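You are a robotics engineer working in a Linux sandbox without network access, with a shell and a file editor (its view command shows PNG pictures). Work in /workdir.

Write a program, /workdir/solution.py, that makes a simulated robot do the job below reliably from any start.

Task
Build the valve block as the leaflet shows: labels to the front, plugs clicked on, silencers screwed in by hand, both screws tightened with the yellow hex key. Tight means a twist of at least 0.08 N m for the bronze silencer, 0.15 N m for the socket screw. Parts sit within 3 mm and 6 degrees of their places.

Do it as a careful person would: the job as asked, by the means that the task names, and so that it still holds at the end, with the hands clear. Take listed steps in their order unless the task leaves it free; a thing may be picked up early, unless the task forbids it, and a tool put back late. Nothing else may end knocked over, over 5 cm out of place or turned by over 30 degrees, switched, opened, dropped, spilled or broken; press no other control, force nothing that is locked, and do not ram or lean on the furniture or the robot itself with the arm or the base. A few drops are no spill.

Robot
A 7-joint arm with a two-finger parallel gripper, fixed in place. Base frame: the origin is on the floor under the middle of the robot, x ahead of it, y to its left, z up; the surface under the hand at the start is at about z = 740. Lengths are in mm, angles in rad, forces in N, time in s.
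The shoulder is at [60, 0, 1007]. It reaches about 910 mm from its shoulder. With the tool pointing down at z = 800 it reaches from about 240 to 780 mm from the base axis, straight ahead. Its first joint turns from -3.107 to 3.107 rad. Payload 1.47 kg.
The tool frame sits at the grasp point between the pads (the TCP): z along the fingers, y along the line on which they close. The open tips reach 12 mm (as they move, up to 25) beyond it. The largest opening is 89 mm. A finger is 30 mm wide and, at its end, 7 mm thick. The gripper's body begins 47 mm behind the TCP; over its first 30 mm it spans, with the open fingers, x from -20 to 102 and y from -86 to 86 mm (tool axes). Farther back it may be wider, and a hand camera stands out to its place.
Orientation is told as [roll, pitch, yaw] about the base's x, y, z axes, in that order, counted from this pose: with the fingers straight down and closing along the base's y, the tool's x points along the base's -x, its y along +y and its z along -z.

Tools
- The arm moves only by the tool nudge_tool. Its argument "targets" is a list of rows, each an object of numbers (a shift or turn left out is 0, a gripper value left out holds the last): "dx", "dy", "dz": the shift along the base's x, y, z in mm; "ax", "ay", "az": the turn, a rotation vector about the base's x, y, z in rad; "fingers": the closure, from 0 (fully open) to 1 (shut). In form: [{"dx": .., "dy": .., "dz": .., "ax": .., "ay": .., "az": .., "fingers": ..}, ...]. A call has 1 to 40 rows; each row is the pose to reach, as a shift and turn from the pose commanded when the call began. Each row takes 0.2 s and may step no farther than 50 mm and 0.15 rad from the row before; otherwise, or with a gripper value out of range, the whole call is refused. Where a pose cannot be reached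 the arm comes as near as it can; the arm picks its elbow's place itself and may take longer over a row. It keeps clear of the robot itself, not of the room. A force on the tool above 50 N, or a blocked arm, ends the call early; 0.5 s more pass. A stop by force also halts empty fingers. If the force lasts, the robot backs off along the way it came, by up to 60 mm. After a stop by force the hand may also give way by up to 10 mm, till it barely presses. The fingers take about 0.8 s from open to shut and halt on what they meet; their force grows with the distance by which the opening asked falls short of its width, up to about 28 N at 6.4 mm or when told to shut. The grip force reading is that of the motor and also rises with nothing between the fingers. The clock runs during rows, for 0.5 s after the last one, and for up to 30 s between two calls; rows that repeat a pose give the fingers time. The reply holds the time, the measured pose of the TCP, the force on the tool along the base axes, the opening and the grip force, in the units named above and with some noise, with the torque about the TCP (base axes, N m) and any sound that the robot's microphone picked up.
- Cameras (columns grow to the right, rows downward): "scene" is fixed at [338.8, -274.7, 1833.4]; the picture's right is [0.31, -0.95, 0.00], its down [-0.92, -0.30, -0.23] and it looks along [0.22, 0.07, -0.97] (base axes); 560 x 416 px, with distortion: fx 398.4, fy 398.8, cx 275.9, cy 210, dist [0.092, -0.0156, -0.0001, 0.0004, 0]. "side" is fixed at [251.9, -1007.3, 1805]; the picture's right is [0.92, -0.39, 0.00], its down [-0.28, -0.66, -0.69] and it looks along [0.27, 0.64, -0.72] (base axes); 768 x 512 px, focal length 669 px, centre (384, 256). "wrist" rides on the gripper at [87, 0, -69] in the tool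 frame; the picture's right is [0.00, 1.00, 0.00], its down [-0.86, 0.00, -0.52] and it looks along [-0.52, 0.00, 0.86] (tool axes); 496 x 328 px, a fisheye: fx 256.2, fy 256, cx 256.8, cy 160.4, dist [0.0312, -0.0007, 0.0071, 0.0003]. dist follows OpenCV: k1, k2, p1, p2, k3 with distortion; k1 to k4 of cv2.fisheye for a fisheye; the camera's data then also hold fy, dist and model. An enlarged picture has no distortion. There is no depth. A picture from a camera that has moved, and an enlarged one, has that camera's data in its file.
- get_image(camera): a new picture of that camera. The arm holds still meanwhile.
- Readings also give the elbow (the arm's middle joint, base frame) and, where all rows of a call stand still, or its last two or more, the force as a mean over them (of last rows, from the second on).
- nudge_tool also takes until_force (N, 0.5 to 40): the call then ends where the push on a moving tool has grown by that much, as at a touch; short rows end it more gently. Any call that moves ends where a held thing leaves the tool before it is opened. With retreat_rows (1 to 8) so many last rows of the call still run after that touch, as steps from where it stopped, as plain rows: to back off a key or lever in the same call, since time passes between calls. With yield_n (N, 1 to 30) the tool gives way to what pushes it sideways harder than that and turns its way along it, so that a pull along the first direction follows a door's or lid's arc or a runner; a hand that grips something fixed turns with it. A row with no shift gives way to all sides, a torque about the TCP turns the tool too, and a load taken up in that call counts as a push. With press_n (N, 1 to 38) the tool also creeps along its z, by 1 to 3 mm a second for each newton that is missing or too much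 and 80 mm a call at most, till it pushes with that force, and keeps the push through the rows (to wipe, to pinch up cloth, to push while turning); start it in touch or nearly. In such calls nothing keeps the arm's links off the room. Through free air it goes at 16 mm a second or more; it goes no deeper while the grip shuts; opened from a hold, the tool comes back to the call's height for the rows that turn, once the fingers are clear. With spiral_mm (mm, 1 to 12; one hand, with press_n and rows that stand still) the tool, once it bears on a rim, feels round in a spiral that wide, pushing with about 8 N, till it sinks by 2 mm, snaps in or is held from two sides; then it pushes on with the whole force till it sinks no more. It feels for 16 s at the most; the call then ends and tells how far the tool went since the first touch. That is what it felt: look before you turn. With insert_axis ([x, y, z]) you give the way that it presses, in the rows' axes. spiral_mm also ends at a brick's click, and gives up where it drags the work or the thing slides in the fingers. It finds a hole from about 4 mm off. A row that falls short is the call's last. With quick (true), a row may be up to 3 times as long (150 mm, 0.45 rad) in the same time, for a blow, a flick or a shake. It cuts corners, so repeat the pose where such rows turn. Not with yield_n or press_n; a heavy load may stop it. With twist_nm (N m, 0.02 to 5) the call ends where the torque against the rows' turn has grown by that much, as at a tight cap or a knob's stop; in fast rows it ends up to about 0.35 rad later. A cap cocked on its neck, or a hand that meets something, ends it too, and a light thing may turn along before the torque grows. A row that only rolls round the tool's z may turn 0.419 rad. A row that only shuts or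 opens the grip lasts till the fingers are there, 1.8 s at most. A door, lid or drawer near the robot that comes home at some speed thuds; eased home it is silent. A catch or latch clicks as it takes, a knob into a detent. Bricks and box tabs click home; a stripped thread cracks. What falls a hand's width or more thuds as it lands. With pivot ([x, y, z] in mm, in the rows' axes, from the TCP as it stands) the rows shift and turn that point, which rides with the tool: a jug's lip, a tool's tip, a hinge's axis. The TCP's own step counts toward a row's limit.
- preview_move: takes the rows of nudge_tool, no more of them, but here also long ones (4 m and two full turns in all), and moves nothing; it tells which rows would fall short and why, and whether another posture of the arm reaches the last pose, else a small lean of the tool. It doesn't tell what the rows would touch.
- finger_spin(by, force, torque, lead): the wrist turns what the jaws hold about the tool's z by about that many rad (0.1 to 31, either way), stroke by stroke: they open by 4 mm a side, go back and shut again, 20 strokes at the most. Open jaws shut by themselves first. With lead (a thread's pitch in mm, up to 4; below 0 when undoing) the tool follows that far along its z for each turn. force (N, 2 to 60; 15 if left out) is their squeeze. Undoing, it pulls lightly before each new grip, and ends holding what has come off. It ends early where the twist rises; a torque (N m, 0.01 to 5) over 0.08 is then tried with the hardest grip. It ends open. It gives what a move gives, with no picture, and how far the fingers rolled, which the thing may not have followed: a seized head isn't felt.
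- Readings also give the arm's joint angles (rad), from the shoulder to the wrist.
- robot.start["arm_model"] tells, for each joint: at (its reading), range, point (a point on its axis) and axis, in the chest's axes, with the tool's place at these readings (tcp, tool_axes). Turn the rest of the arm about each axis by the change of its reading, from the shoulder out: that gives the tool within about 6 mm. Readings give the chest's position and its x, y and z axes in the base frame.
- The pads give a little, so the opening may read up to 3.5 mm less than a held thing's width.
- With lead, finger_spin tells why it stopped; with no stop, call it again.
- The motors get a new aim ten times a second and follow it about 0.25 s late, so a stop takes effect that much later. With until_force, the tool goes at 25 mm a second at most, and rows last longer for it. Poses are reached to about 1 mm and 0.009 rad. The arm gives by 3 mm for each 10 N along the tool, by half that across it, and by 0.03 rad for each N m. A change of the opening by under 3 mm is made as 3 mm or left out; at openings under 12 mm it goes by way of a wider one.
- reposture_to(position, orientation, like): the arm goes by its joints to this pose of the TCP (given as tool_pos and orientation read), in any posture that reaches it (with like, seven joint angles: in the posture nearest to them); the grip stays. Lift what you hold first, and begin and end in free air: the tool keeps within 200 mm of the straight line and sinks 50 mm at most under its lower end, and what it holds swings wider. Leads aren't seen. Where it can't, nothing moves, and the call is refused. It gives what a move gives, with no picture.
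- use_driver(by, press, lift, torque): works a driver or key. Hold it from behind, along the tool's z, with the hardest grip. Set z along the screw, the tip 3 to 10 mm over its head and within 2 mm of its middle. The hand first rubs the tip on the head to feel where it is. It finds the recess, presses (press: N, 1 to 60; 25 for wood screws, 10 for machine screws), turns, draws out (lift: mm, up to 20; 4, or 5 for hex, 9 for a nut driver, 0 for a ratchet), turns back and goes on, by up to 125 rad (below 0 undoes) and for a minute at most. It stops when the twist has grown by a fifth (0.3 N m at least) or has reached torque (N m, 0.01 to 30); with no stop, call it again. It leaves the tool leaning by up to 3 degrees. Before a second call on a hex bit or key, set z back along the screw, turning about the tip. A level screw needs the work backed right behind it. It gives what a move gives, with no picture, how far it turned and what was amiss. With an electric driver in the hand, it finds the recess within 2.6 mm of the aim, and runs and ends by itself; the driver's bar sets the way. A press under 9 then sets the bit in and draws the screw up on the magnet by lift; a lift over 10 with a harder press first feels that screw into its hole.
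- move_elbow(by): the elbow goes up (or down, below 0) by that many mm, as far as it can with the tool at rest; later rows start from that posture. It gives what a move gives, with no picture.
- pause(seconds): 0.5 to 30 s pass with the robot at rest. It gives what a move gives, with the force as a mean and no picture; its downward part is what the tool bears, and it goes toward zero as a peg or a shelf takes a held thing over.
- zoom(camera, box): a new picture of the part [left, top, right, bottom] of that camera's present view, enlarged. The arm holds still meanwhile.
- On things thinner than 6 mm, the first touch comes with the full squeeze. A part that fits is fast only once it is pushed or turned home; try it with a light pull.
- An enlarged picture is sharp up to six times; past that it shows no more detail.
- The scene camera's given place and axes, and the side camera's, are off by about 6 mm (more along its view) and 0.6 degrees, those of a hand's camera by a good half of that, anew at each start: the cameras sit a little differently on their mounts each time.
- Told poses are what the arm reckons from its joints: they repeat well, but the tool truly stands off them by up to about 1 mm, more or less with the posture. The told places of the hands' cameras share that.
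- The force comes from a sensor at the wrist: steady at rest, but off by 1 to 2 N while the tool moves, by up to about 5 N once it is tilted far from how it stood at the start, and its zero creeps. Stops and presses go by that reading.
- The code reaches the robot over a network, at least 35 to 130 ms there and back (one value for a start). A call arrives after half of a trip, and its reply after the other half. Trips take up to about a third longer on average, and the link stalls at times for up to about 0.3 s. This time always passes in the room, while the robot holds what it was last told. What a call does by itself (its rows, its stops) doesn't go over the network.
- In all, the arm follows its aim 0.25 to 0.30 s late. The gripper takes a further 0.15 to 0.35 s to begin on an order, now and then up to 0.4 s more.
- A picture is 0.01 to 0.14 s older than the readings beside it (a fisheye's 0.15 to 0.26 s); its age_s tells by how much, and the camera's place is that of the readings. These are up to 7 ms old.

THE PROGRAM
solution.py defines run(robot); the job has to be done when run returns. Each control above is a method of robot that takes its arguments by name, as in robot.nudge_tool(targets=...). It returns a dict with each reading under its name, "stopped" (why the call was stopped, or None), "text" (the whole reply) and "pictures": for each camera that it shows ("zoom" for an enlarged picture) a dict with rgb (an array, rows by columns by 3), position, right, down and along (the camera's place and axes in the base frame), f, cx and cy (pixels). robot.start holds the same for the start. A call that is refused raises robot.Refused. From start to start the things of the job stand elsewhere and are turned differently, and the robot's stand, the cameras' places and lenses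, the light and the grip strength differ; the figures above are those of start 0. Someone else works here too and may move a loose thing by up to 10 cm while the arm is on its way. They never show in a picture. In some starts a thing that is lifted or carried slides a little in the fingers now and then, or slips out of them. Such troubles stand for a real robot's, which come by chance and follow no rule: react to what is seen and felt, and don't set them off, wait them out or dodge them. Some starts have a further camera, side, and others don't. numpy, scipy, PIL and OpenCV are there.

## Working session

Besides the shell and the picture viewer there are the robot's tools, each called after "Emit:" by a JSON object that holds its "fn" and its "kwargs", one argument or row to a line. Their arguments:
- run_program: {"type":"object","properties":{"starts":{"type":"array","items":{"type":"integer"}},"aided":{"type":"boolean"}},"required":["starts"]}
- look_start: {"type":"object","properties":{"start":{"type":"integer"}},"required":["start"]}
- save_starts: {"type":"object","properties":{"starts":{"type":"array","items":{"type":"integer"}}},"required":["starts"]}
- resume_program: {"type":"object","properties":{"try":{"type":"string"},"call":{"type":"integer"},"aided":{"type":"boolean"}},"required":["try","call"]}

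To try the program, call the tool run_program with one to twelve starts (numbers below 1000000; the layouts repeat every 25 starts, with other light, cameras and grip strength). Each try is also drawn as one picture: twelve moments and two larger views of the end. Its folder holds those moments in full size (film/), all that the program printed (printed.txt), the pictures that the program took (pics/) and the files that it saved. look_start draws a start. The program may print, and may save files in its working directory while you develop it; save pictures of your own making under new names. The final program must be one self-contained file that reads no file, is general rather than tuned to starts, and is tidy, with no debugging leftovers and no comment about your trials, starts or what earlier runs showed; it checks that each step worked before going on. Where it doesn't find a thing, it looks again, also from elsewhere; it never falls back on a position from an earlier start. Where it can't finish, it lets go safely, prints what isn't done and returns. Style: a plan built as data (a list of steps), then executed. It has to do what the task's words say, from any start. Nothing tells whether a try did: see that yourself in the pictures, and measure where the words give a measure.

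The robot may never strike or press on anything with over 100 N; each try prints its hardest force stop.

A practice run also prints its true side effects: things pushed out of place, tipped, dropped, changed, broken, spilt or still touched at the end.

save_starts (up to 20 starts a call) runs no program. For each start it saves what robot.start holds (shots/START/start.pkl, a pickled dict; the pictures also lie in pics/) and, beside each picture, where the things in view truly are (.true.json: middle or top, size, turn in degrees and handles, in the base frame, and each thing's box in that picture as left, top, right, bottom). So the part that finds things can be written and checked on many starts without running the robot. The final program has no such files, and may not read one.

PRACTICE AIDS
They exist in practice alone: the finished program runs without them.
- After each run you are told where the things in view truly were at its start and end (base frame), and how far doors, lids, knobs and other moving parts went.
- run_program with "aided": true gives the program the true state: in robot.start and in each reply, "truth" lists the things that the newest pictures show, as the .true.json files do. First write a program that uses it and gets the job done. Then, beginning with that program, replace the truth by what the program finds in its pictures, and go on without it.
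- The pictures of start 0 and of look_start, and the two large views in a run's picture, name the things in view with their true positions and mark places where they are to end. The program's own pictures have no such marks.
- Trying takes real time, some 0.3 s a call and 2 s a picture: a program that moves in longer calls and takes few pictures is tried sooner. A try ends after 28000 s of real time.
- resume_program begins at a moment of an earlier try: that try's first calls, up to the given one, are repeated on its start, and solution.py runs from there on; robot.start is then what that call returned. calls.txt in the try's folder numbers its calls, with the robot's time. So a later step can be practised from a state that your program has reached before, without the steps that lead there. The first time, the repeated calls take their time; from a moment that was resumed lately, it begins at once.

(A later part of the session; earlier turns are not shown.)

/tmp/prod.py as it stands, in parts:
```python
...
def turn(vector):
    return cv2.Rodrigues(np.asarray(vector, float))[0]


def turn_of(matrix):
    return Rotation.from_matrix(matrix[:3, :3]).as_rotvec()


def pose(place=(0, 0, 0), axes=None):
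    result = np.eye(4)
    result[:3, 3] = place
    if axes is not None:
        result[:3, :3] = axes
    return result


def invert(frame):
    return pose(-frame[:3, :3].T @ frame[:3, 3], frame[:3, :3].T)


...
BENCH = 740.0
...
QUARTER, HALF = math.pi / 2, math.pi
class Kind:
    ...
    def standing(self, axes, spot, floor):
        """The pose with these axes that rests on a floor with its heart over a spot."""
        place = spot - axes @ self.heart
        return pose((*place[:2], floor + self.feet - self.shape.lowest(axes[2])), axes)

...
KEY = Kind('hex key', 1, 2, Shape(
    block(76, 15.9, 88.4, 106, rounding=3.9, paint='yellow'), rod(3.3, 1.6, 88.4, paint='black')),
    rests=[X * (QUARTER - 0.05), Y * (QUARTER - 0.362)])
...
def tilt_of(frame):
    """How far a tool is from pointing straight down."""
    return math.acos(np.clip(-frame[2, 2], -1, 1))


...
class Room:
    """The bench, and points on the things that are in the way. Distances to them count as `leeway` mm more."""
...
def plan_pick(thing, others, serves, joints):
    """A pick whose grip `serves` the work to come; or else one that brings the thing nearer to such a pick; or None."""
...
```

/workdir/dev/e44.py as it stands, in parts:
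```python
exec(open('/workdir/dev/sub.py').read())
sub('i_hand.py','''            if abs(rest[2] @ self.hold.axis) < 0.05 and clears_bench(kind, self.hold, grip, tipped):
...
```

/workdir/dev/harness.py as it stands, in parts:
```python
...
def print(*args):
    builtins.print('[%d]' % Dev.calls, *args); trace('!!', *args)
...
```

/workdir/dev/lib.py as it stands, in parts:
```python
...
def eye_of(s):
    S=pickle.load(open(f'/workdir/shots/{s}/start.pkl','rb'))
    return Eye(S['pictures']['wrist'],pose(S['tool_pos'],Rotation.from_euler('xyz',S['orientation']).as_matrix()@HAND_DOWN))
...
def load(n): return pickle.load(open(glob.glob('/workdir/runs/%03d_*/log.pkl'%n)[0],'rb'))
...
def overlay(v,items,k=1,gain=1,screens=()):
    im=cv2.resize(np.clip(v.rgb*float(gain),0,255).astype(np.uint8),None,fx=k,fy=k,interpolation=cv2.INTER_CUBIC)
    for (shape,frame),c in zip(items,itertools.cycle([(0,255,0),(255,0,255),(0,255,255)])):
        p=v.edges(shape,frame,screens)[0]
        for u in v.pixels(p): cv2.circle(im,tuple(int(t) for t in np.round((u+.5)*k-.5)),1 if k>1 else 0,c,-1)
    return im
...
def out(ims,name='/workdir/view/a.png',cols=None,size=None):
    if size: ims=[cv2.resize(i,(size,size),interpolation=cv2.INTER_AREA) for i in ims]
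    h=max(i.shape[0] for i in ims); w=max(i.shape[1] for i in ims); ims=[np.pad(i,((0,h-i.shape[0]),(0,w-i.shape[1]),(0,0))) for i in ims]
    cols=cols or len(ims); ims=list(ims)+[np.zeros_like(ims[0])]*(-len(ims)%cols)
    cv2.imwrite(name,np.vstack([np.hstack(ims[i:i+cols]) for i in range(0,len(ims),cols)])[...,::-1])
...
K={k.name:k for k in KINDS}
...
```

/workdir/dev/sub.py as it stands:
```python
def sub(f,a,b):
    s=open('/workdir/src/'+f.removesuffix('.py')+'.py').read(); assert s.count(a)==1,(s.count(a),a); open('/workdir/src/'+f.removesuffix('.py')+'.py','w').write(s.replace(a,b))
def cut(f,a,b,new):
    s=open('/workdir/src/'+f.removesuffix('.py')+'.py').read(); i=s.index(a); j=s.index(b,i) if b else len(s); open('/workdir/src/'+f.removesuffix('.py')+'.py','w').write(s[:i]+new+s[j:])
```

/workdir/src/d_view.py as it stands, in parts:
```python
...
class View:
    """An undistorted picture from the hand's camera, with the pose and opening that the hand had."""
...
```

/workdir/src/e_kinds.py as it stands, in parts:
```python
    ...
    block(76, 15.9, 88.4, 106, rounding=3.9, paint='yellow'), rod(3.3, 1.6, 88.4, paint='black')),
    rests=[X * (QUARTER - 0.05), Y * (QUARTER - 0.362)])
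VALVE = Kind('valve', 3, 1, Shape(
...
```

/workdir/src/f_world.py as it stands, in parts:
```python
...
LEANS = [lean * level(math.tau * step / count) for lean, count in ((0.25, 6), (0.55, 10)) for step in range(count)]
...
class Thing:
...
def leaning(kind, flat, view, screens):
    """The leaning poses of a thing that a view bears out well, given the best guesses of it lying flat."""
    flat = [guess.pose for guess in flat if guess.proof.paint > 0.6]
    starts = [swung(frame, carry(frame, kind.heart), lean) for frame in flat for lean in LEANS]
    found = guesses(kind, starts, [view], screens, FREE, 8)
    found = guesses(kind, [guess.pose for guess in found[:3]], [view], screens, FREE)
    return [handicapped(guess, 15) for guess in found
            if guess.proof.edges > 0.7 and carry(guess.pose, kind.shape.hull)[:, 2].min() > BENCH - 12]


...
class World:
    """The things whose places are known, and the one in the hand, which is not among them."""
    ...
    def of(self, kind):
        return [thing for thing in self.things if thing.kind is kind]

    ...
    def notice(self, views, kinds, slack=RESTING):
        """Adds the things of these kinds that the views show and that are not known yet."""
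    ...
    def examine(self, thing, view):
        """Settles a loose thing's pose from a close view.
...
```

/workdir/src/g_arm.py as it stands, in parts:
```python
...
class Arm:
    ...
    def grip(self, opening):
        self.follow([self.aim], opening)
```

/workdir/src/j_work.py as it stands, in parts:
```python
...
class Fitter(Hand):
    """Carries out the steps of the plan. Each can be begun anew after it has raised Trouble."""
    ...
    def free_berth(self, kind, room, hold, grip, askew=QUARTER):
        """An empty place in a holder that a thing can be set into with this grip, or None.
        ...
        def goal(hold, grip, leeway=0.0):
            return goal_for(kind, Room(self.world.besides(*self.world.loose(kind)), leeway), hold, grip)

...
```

View /workdir/view/507.png

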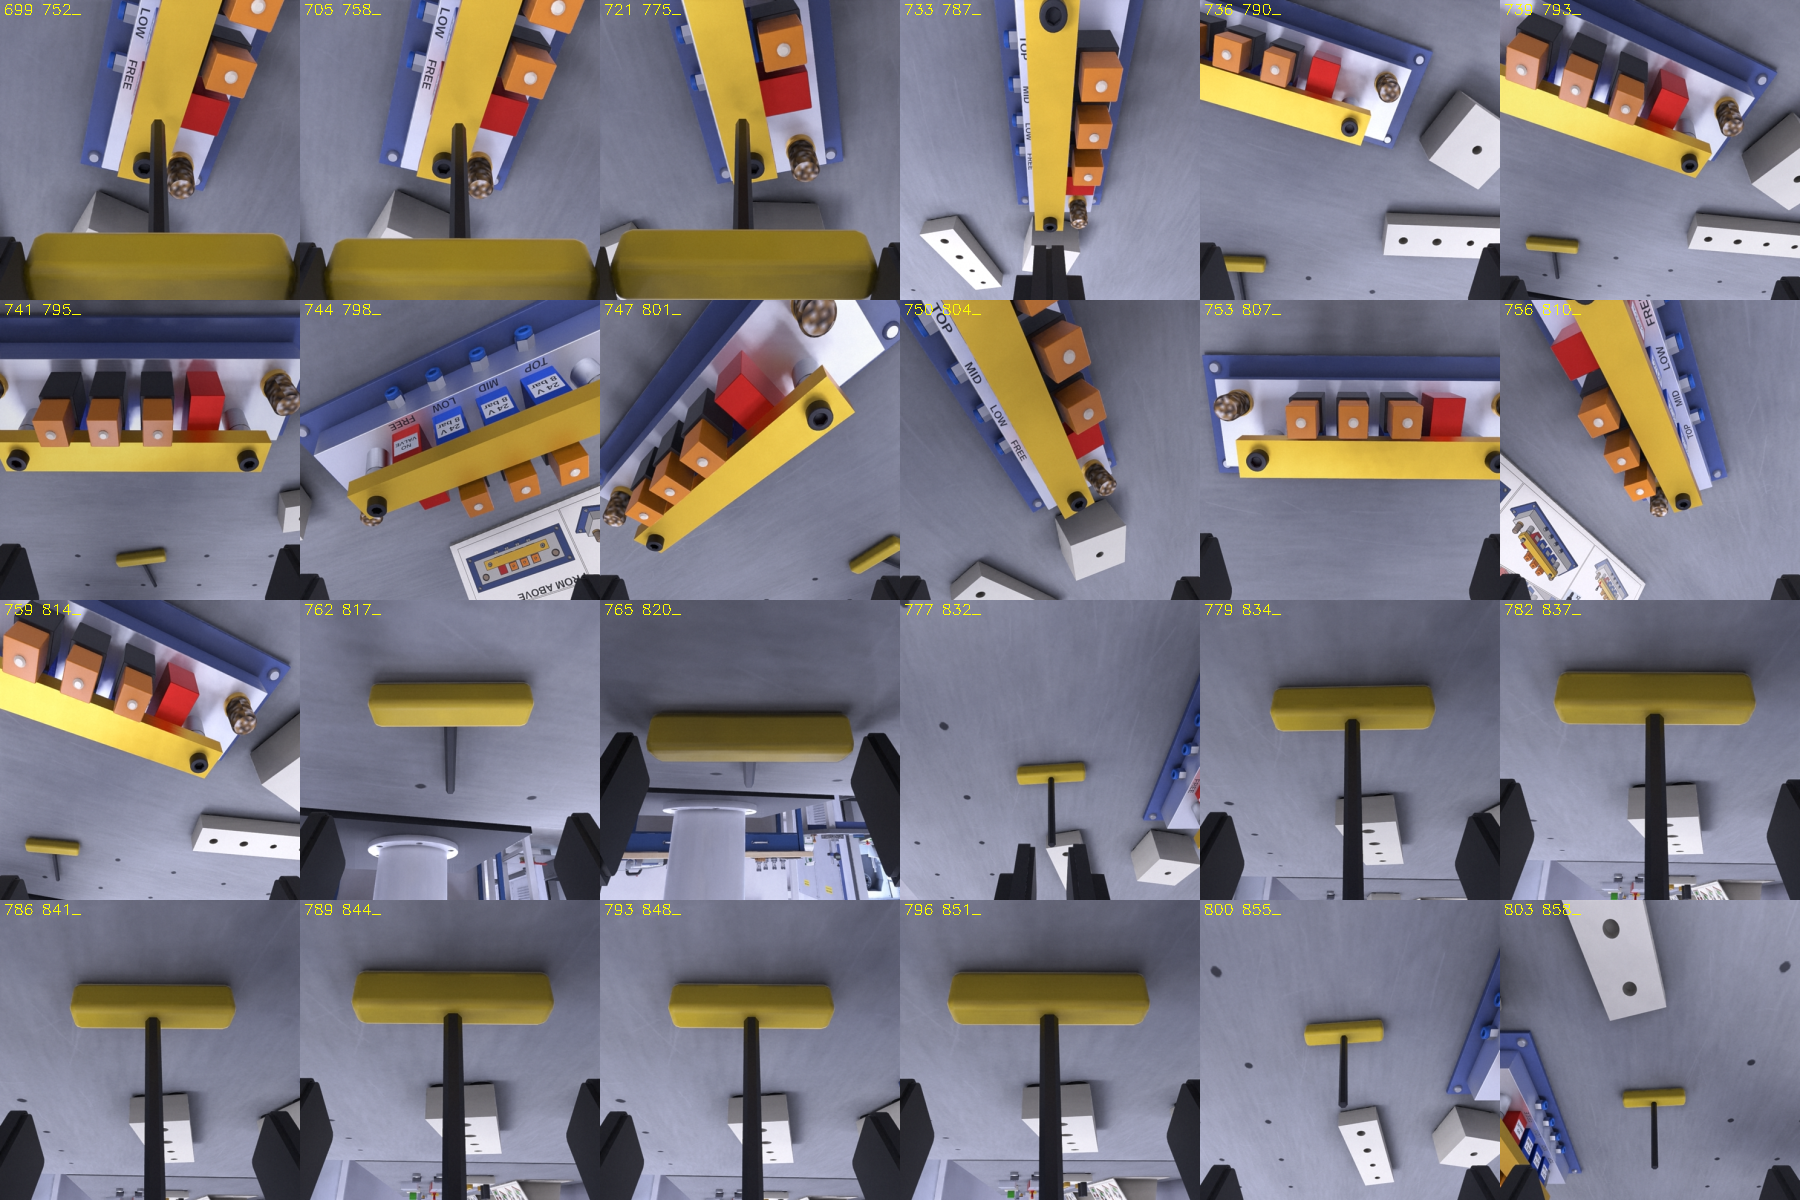

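View /workdir/view/502.png

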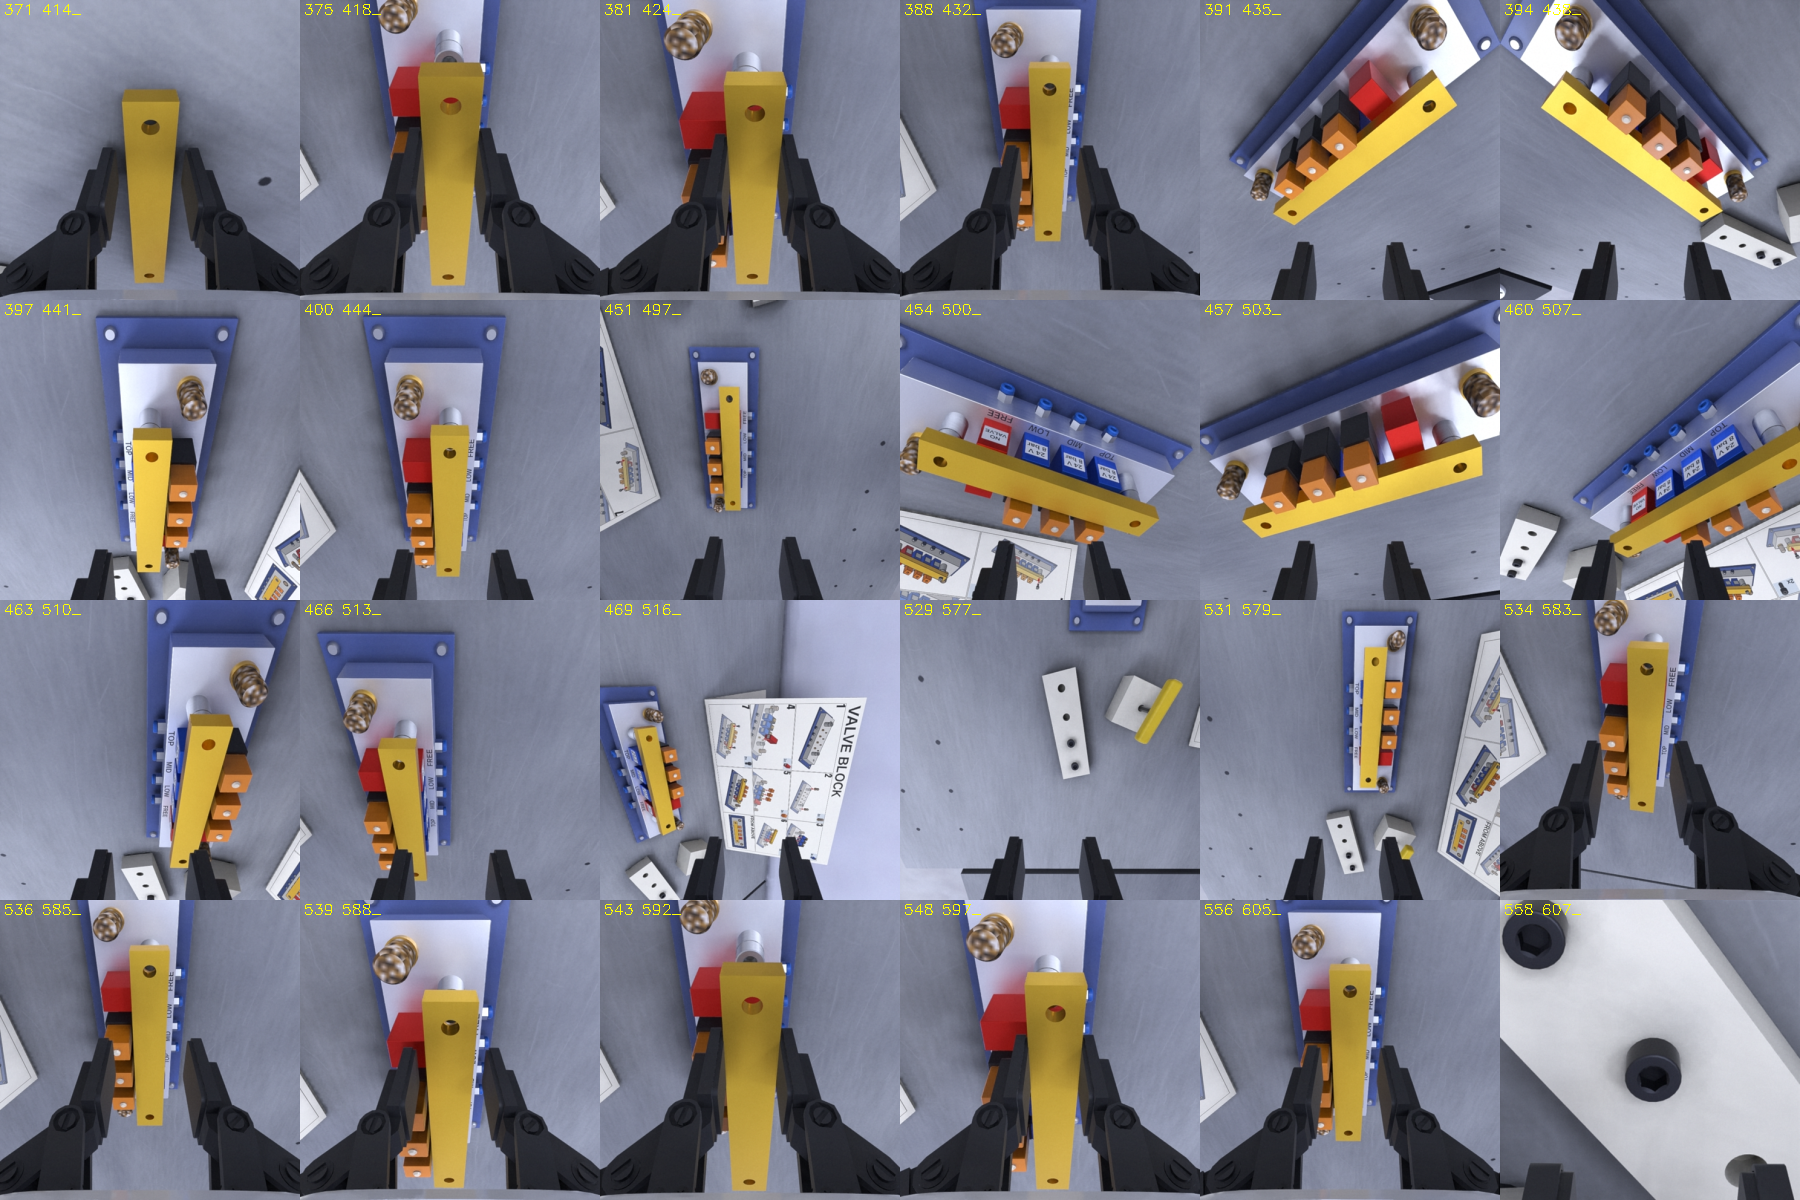

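```bash
cd /workdir; cat > /tmp/e7.py <<'E'
exec(open('/workdir/dev/sub.py').read())
sub('e_kinds',"rests=[X * (QUARTER - 0.05), Y * (QUARTER - 0.362)])","rests=[X * (QUARTER - 0.05), Y * (QUARTER - 0.362), X * HALF])")
sub('f_world',"for frame in flat for lean in LEANS]","for frame in flat for lean in [Z * 0, *LEANS]]")
E
python3 /tmp/e7.py; cat runs/044_start507/pics/834_zoom.json; cat > dev/k25.py <<'E'
exec(open('/workdir/dev/lib.py').read())
import json
def vj(n,r='044_start507'):
    j=json.load(open(f'/workdir/runs/{r}/pics/{n}_zoom.json')); e=eye_of(0); e.cast=np.array([1.01,1,1.17],np.float32)
    cam=pose(j['position'],np.c_[j['right'],j['down'],j['along']]); cam[:3,:3]=turn(turn_of(cam))
    return View(dict(rgb=cv2.imread(f'/workdir/runs/{r}/pics/{n}_zoom.png')[...,::-1].copy(),f=j['f'],cx=j['cx'],cy=j['cy']),cam@invert(e.mount),88,e)
ims=[]
for n in (832,834,837,855,858,817,793):
    v=vj(n); W=World(); W.upset=True; t=time.time()
    W.notice([v],(KEY,),(5,5,3,0.01,0.01,0.2))
    print(n,[(np.round(k.pose[:3,3]),round(k.pose[2,2],2)) for k in W.of(KEY)],round(time.time()-t,1))
    if W.of(KEY):
        k=W.of(KEY)[0]; print('   lead',W.examine(k,v),np.round(k.pose[:3,3]),round(k.pose[2,2],2),round(time.time()-t,1))
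    ims.append(overlay(v,[(KEY.shape,k.pose) for k in W.of(KEY)]))
out(ims,cols=4,size=360)
s=pickle.load(open('/workdir/runs/042_start413/state21.pkl','rb'))
W=World()
for d in s['things']:
    t=Thing(K[d['kind']],d['pose']); t.fixed=d['fixed']; W.things.append(t)
f=Fitter.__new__(Fitter); f.__dict__.update(s['rest']); f.world=W
class A: pass
f.arm=A(); f.arm.tool=s['arm']['tool']; f.arm.joints=s['arm']['joints']
for x,y,yaw in ((460,-40,0),(460,-40,0.8),(460,-40,1.57),(540,-330,2.3),(420,200,0.4),(660,250,1.2)):
    k=Thing(KEY,KEY.standing(turn(Z*yaw)@KEY.rests[2],np.array([x,y,0.]),BENCH)); t=time.time()
    p=plan_pick(k,W.things,lambda h,g:f.free_berth(KEY,Room(W.things),h,g) is not None,f.arm.joints)
    print(x,y,yaw,p and (p.hold.width,np.round(p.grip[:3,3]),round(tilt_of(p.pose@p.grip),2),p.goal is not None and (round(p.goal[2,2],2),round(tilt_of(p.goal@p.grip),2))),round(time.time()-t,1))
E
timeout 200 python3 dev/k25.py
```

```text
{"position": [455.7, 69.3, 840.7], "right": [0.999, 0.0465, -0.0021], "down": [0.0262, -0.5265, 0.8498], "along": [0.0384, -0.8489, -0.5271], "f": 454.9, "cx": 242.6, "cy": 260.6, "age_s": 0.178}832 [(array([462., -33., 847.]), np.float64(-1.0))] 0.3
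   lead 191.17133119420174 [462. -33. 847.] -1.0 0.5
834 [(array([462., -27., 847.]), np.float64(-1.0))] 0.2
   lead 64.50107998646013 [462. -26. 847.] -1.0 0.5
837 [] 0.2
855 [(array([464., -31., 848.]), np.float64(-1.0))] 0.2
   lead 264.4226849115257 [464. -31. 848.] -1.0 0.5
858 [(array([461., -30., 847.]), np.float64(-1.0))] 0.4
   lead 161.3086661622806 [461. -30. 847.] -1.0 0.6
817 [(array([271.,  -2., 749.]), np.float64(0.0))] 0.2
   lead inf [270.  -2. 750.] -0.0 0.5
793 [(array([265.,  -2., 744.]), np.float64(0.04))] 0.9
   lead inf [265.  -1. 744.] 0.04 1.2
460 -40 0 (7, array([ 0., 24., 53.]), 0.79, (np.float64(0.05), 0.84)) 0.3
460 -40 0.8 (7, array([ 0., 24., 53.]), 0.79, (np.float64(0.05), 0.84)) 0.3
460 -40 1.57 None 8.4
540 -330 2.3 (7, array([ 0., 24., 53.]), 0.79, (np.float64(0.05), 0.84)) 0.3
420 200 0.4 (7, array([ 0., 24., 53.]), 0.79, (np.float64(0.05), 0.84)) 0.3
660 250 1.2 (7, array([ 0., 24., 53.]), 0.79, (np.float64(0.05), 0.84)) 0.2
```

View /workdir/view/a.png

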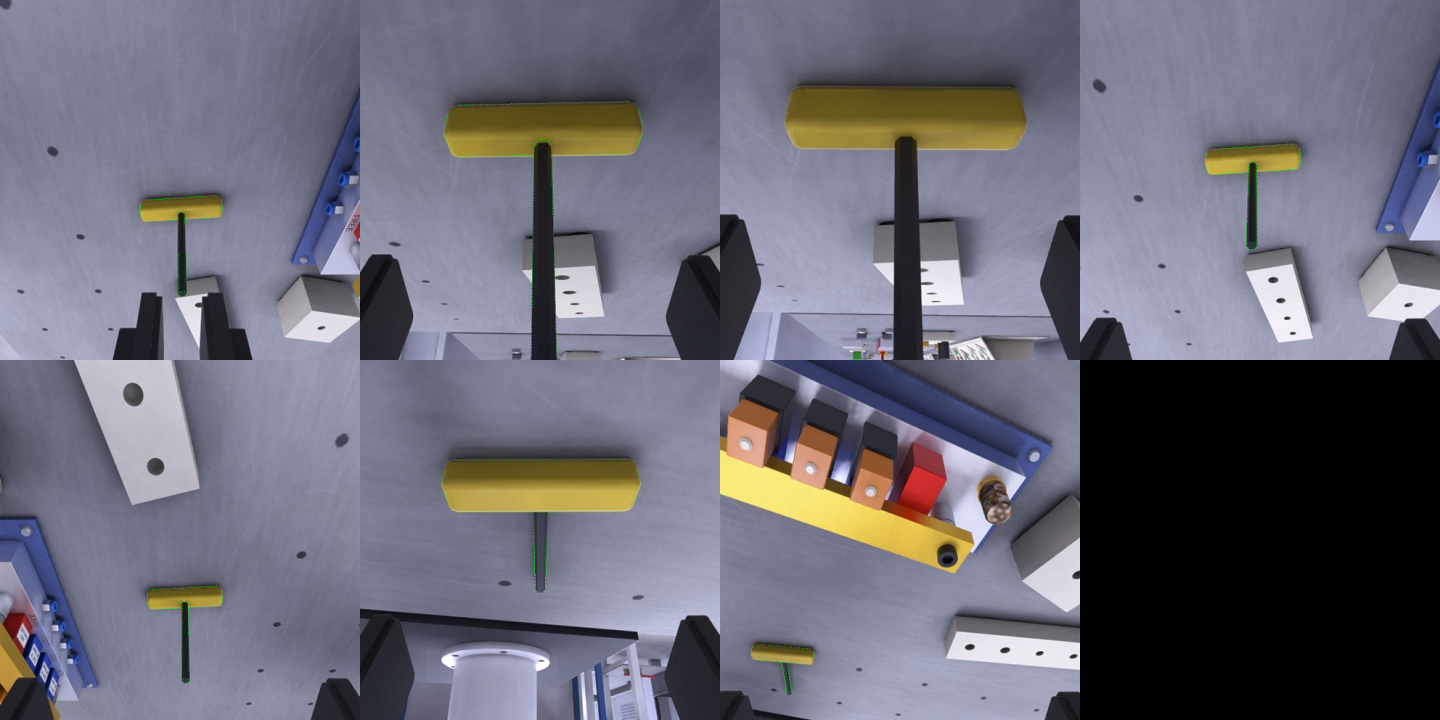

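```bash
cd /workdir && cmp solution.py dev/bak/solution_044.py && echo "solution.py == tested build 044" && diff -r src dev/bak/src044; ls; nproc
```

```text
solution.py == tested build 044
diff -r src/e_kinds.py dev/bak/src044/e_kinds.py
68c68
<     rests=[X * (QUARTER - 0.05), Y * (QUARTER - 0.362), X * HALF])
---
>     rests=[X * (QUARTER - 0.05), Y * (QUARTER - 0.362)])
diff -r src/f_world.py dev/bak/src044/f_world.py
56c56
<     starts = [swung(frame, carry(frame, kind.heart), lean) for frame in flat for lean in [Z * 0, *LEANS]]
---
>     starts = [swung(frame, carry(frame, kind.heart), lean) for frame in flat for lean in LEANS]
dev
pics
runs
shots
solution.py
src
start0
view
2
```

```bash
cd /workdir && python3 dev/build.py prod && python3 -c "import ast,sys; ast.parse(open('solution.py').read()); import solution; print('imports ok')" && diff solution.py dev/bak/solution_044.py; wc -l solution.py; grep -n "# dev\|open(\|pickle\|truth" solution.py | head
```

```text
2227 lines
unused: [] []
long lines: 0
imports ok
659c659
<     rests=[X * (QUARTER - 0.05), Y * (QUARTER - 0.362), X * HALF])
---
>     rests=[X * (QUARTER - 0.05), Y * (QUARTER - 0.362)])
736c736
<     starts = [swung(frame, carry(frame, kind.heart), lean) for frame in flat for lean in [Z * 0, *LEANS]]
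---
>     starts = [swung(frame, carry(frame, kind.heart), lean) for frame in flat for lean in LEANS]
2227 solution.py
1452:                self.lower_and_open()
1729:        return self.lower_and_open()
1731:    def lower_and_open(self):
```

Emit:
{"fn": "run_program", "kwargs": {
  "starts": [507,603]
}}

```text
start 507: the program ran to its end; ended at 1216 s after 661 calls; force stops 0; side effects: none; picture: runs/045_start507/film.png
truly, at the start (base frame, mm): air valve middle [657.0, 337.0, 760.0], turned -96.0 degrees; air valve middle [700.0, 290.0, 760.0], turned -89.0 degrees; air valve middle [670.0, 212.0, 760.0], turned 32.0 degrees; blanking block middle [645.0, 456.0, 757.0], turned 89.0 degrees; clamp bar middle [463.0, 30.0, 747.0], turned 44.0 degrees; indicator plug middle [728.0, 358.0, 753.0], turned -61.0 degrees; indicator plug middle [468.0, 165.0, 753.0], turned -83.0 degrees; indicator plug middle [548.0, 163.0, 753.0], turned -99.0 degrees; bronze silencer middle [484.0, -172.0, 778.0], turned -75.0 degrees; socket screw middle [505.0, -254.0, 761.0], turned -75.0 degrees; bronze silencer middle [495.0, -213.0, 778.0], turned -75.0 degrees; socket screw middle [516.0, -294.0, 761.0], turned -75.0 degrees; t-handle hex key middle [629.0, -183.0, 801.0], turned -104.0 degrees; parts holder middle [500.0, -233.0, 753.0], turned -75.0 degrees; key holder middle [629.0, -183.0, 766.0], turned -104.0 degrees
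truly, at the end (base frame, mm): air valve middle [640.0, 4.0, 796.0], turned -90.0 degrees; air valve middle [639.0, 68.0, 796.0], turned -90.0 degrees; air valve middle [640.0, 36.0, 796.0], turned -90.0 degrees; blanking block middle [640.0, -28.0, 793.0], turned -90.0 degrees; clamp bar middle [627.0, 21.0, 817.0], turned 90.0 degrees; indicator plug middle [654.0, 4.0, 823.0], turned 90.0 degrees; indicator plug middle [654.0, 36.0, 823.0], turned -90.0 degrees; indicator plug middle [653.0, 68.0, 823.0], turned -90.0 degrees; bronze silencer middle [658.0, 122.0, 789.0], turned -73.0 degrees; socket screw middle [628.0, 98.0, 819.0], turned -4.0 degrees; bronze silencer middle [658.0, -82.0, 789.0], turned -90.0 degrees; socket screw middle [628.0, -58.0, 820.0], turned -79.0 degrees; t-handle hex key middle [629.0, -183.0, 801.0], turned -104.0 degrees; key holder middle [629.0, -183.0, 766.0], turned -104.0 degrees; parts holder middle [500.0, -233.0, 753.0], turned -75.0 degrees
put a valve on station 1: the valve slipped out of the fingers
The valve block is built.

start 603: the program ran to its end; ended at 1291 s after 684 calls; force stops 0; side effects: none; picture: runs/045_start603/film.png
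truly, at the start (base frame, mm): air valve middle [712.0, 275.0, 760.0], turned 81.0 degrees; air valve middle [660.0, 139.0, 760.0], turned -71.0 degrees; air valve middle [721.0, 94.0, 760.0], turned -89.0 degrees; blanking block middle [574.0, 289.0, 757.0], turned -7.0 degrees; clamp bar middle [433.0, -122.0, 747.0], turned 62.0 degrees; indicator plug middle [550.0, 186.0, 753.0], turned -109.0 degrees; indicator plug middle [603.0, 183.0, 753.0], turned -80.0 degrees; indicator plug middle [522.0, -12.0, 749.0], turned -19.0 degrees; bronze silencer middle [524.0, -375.0, 778.0], turned -55.0 degrees; socket screw middle [571.0, -444.0, 761.0], turned -55.0 degrees; bronze silencer middle [547.0, -409.0, 778.0], turned -55.0 degrees; socket screw middle [595.0, -479.0, 761.0], turned -55.0 degrees
truly, at the end (base frame, mm): air valve middle [641.0, -146.0, 796.0], turned -90.0 degrees; air valve middle [640.0, -113.0, 796.0], turned -90.0 degrees; air valve middle [640.0, -82.0, 796.0], turned -90.0 degrees; blanking block middle [640.0, -178.0, 793.0], turned -90.0 degrees; clamp bar middle [627.0, -129.0, 817.0], turned 90.0 degrees; indicator plug middle [654.0, -82.0, 823.0], turned -90.0 degrees; indicator plug middle [655.0, -146.0, 823.0], turned -90.0 degrees; indicator plug middle [654.0, -113.0, 823.0], turned 90.0 degrees; bronze silencer middle [658.0, -28.0, 789.0], turned -61.0 degrees; socket screw middle [628.0, -52.0, 819.0], turned 14.0 degrees; bronze silencer middle [658.0, -232.0, 789.0], turned -76.0 degrees; socket screw middle [628.0, -208.0, 820.0], turned -68.0 degrees; leaflet middle [881.0, -18.0, 873.0], turned -91.0 degrees
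put the blanking block on station 4: the blanking block slipped out of the fingers
The valve block is built.
```

```bash
cd /workdir; ls -la --time-style=full-iso runs/045_start507 runs/045_start603 | head -30; ls -ld --time-style=full-iso runs/044_* ; uptime; ps aux --sort=-%cpu | head -5
```

```text
runs/045_start507:
total 1548
drwxr-xr-x   4 agent agent    4096 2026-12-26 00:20:30.171837806 +0000 .
drwxr-xr-x 159 agent agent    4096 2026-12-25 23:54:14.819780228 +0000 ..
-rw-r--r--   1 agent agent   14586 1970-01-01 00:00:00.000000000 +0000 calls.txt
drwxr-xr-x   2 agent agent    4096 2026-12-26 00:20:30.123837804 +0000 film
-rw-r--r--   1 agent agent 1414338 1970-01-01 00:00:00.000000000 +0000 film.png
drwxr-xr-x   2 agent agent   12288 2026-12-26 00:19:45.736031100 +0000 pics
-rw-r--r--   1 agent agent      89 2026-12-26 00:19:47.243836237 +0000 printed.txt
-rw-r--r--   1 agent agent  119585 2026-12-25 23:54:14.395616975 +0000 solution.py

runs/045_start603:
total 1536
drwxr-xr-x   4 agent agent    4096 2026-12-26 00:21:38.191840292 +0000 .
drwxr-xr-x 159 agent agent    4096 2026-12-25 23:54:14.819780228 +0000 ..
-rw-r--r--   1 agent agent   15131 1970-01-01 00:00:00.000000000 +0000 calls.txt
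drwxr-xr-x   2 agent agent    4096 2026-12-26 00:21:38.147840290 +0000 film
-rw-r--r--   1 agent agent 1402272 1970-01-01 00:00:00.000000000 +0000 film.png
drwxr-xr-x   2 agent agent   12288 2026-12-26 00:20:59.256298868 +0000 pics
-rw-r--r--   1 agent agent     109 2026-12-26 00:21:00.957766407 +0000 printed.txt
-rw-r--r--   1 agent agent  119585 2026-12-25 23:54:14.823748660 +0000 solution.py
drwxr-xr-x 4 agent agent 4096 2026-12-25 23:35:06.087738243 +0000 runs/044_start500
drwxr-xr-x 4 agent agent 4096 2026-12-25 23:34:28.803736880 +0000 runs/044_start501
drwxr-xr-x 4 agent agent 4096 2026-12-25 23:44:16.819758372 +0000 runs/044_start502
drwxr-xr-x 4 agent agent 4096 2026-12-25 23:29:58.887727015 +0000 runs/044_start504
drwxr-xr-x 4 agent agent 4096 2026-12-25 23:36:42.183741755 +0000 runs/044_start506
drwxr-xr-x 4 agent agent 4096 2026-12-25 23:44:33.123758968 +0000 runs/044_start507
drwxr-xr-x 4 agent agent 4096 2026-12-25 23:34:21.047736597 +0000 runs/044_start508
drwxr-xr-x 4 agent agent 4096 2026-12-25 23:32:50.511733288 +0000 runs/044_start510
drwxr-xr-x 4 agent agent 4096 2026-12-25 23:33:36.683734975 +0000 runs/044_start512
drwxr-xr-x 4 agent agent 4096 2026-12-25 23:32:20.419732188 +0000 runs/044_start517
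drwxr-xr-x 4 agent agent 4096 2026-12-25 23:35:33.815739256 +0000 runs/044_start519
drwxr-xr-x 4 agent agent 4096 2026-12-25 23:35:31.935739188 +0000 runs/044_start521
 00:22:02 up 22:32,  0 users,  load average: 0.05, 0.06, 0.12
USER       PID %CPU %MEM    VSZ   RSS TTY      STAT START   TIME COMMAND
root     14168  0.4  0.0      0     0 ?        I    Dec25   0:21 [kdamond.0]
root         1  0.3  0.3  67236 14932 ?        S<Ll Dec25   5:04 /process_api --firecracker-init --addr 0.0.0.0:2024 --max-ws-buffer-size 32768 --block-local-connections --log-vsock-port 5002 --control-vsock-port 5001 --listen-vsock-port 2024 --tcp-readiness-only --auth-required
root     13773  0.0  0.0      0     0 ?        I    Dec25   0:01 [kworker/1:0-events]
```

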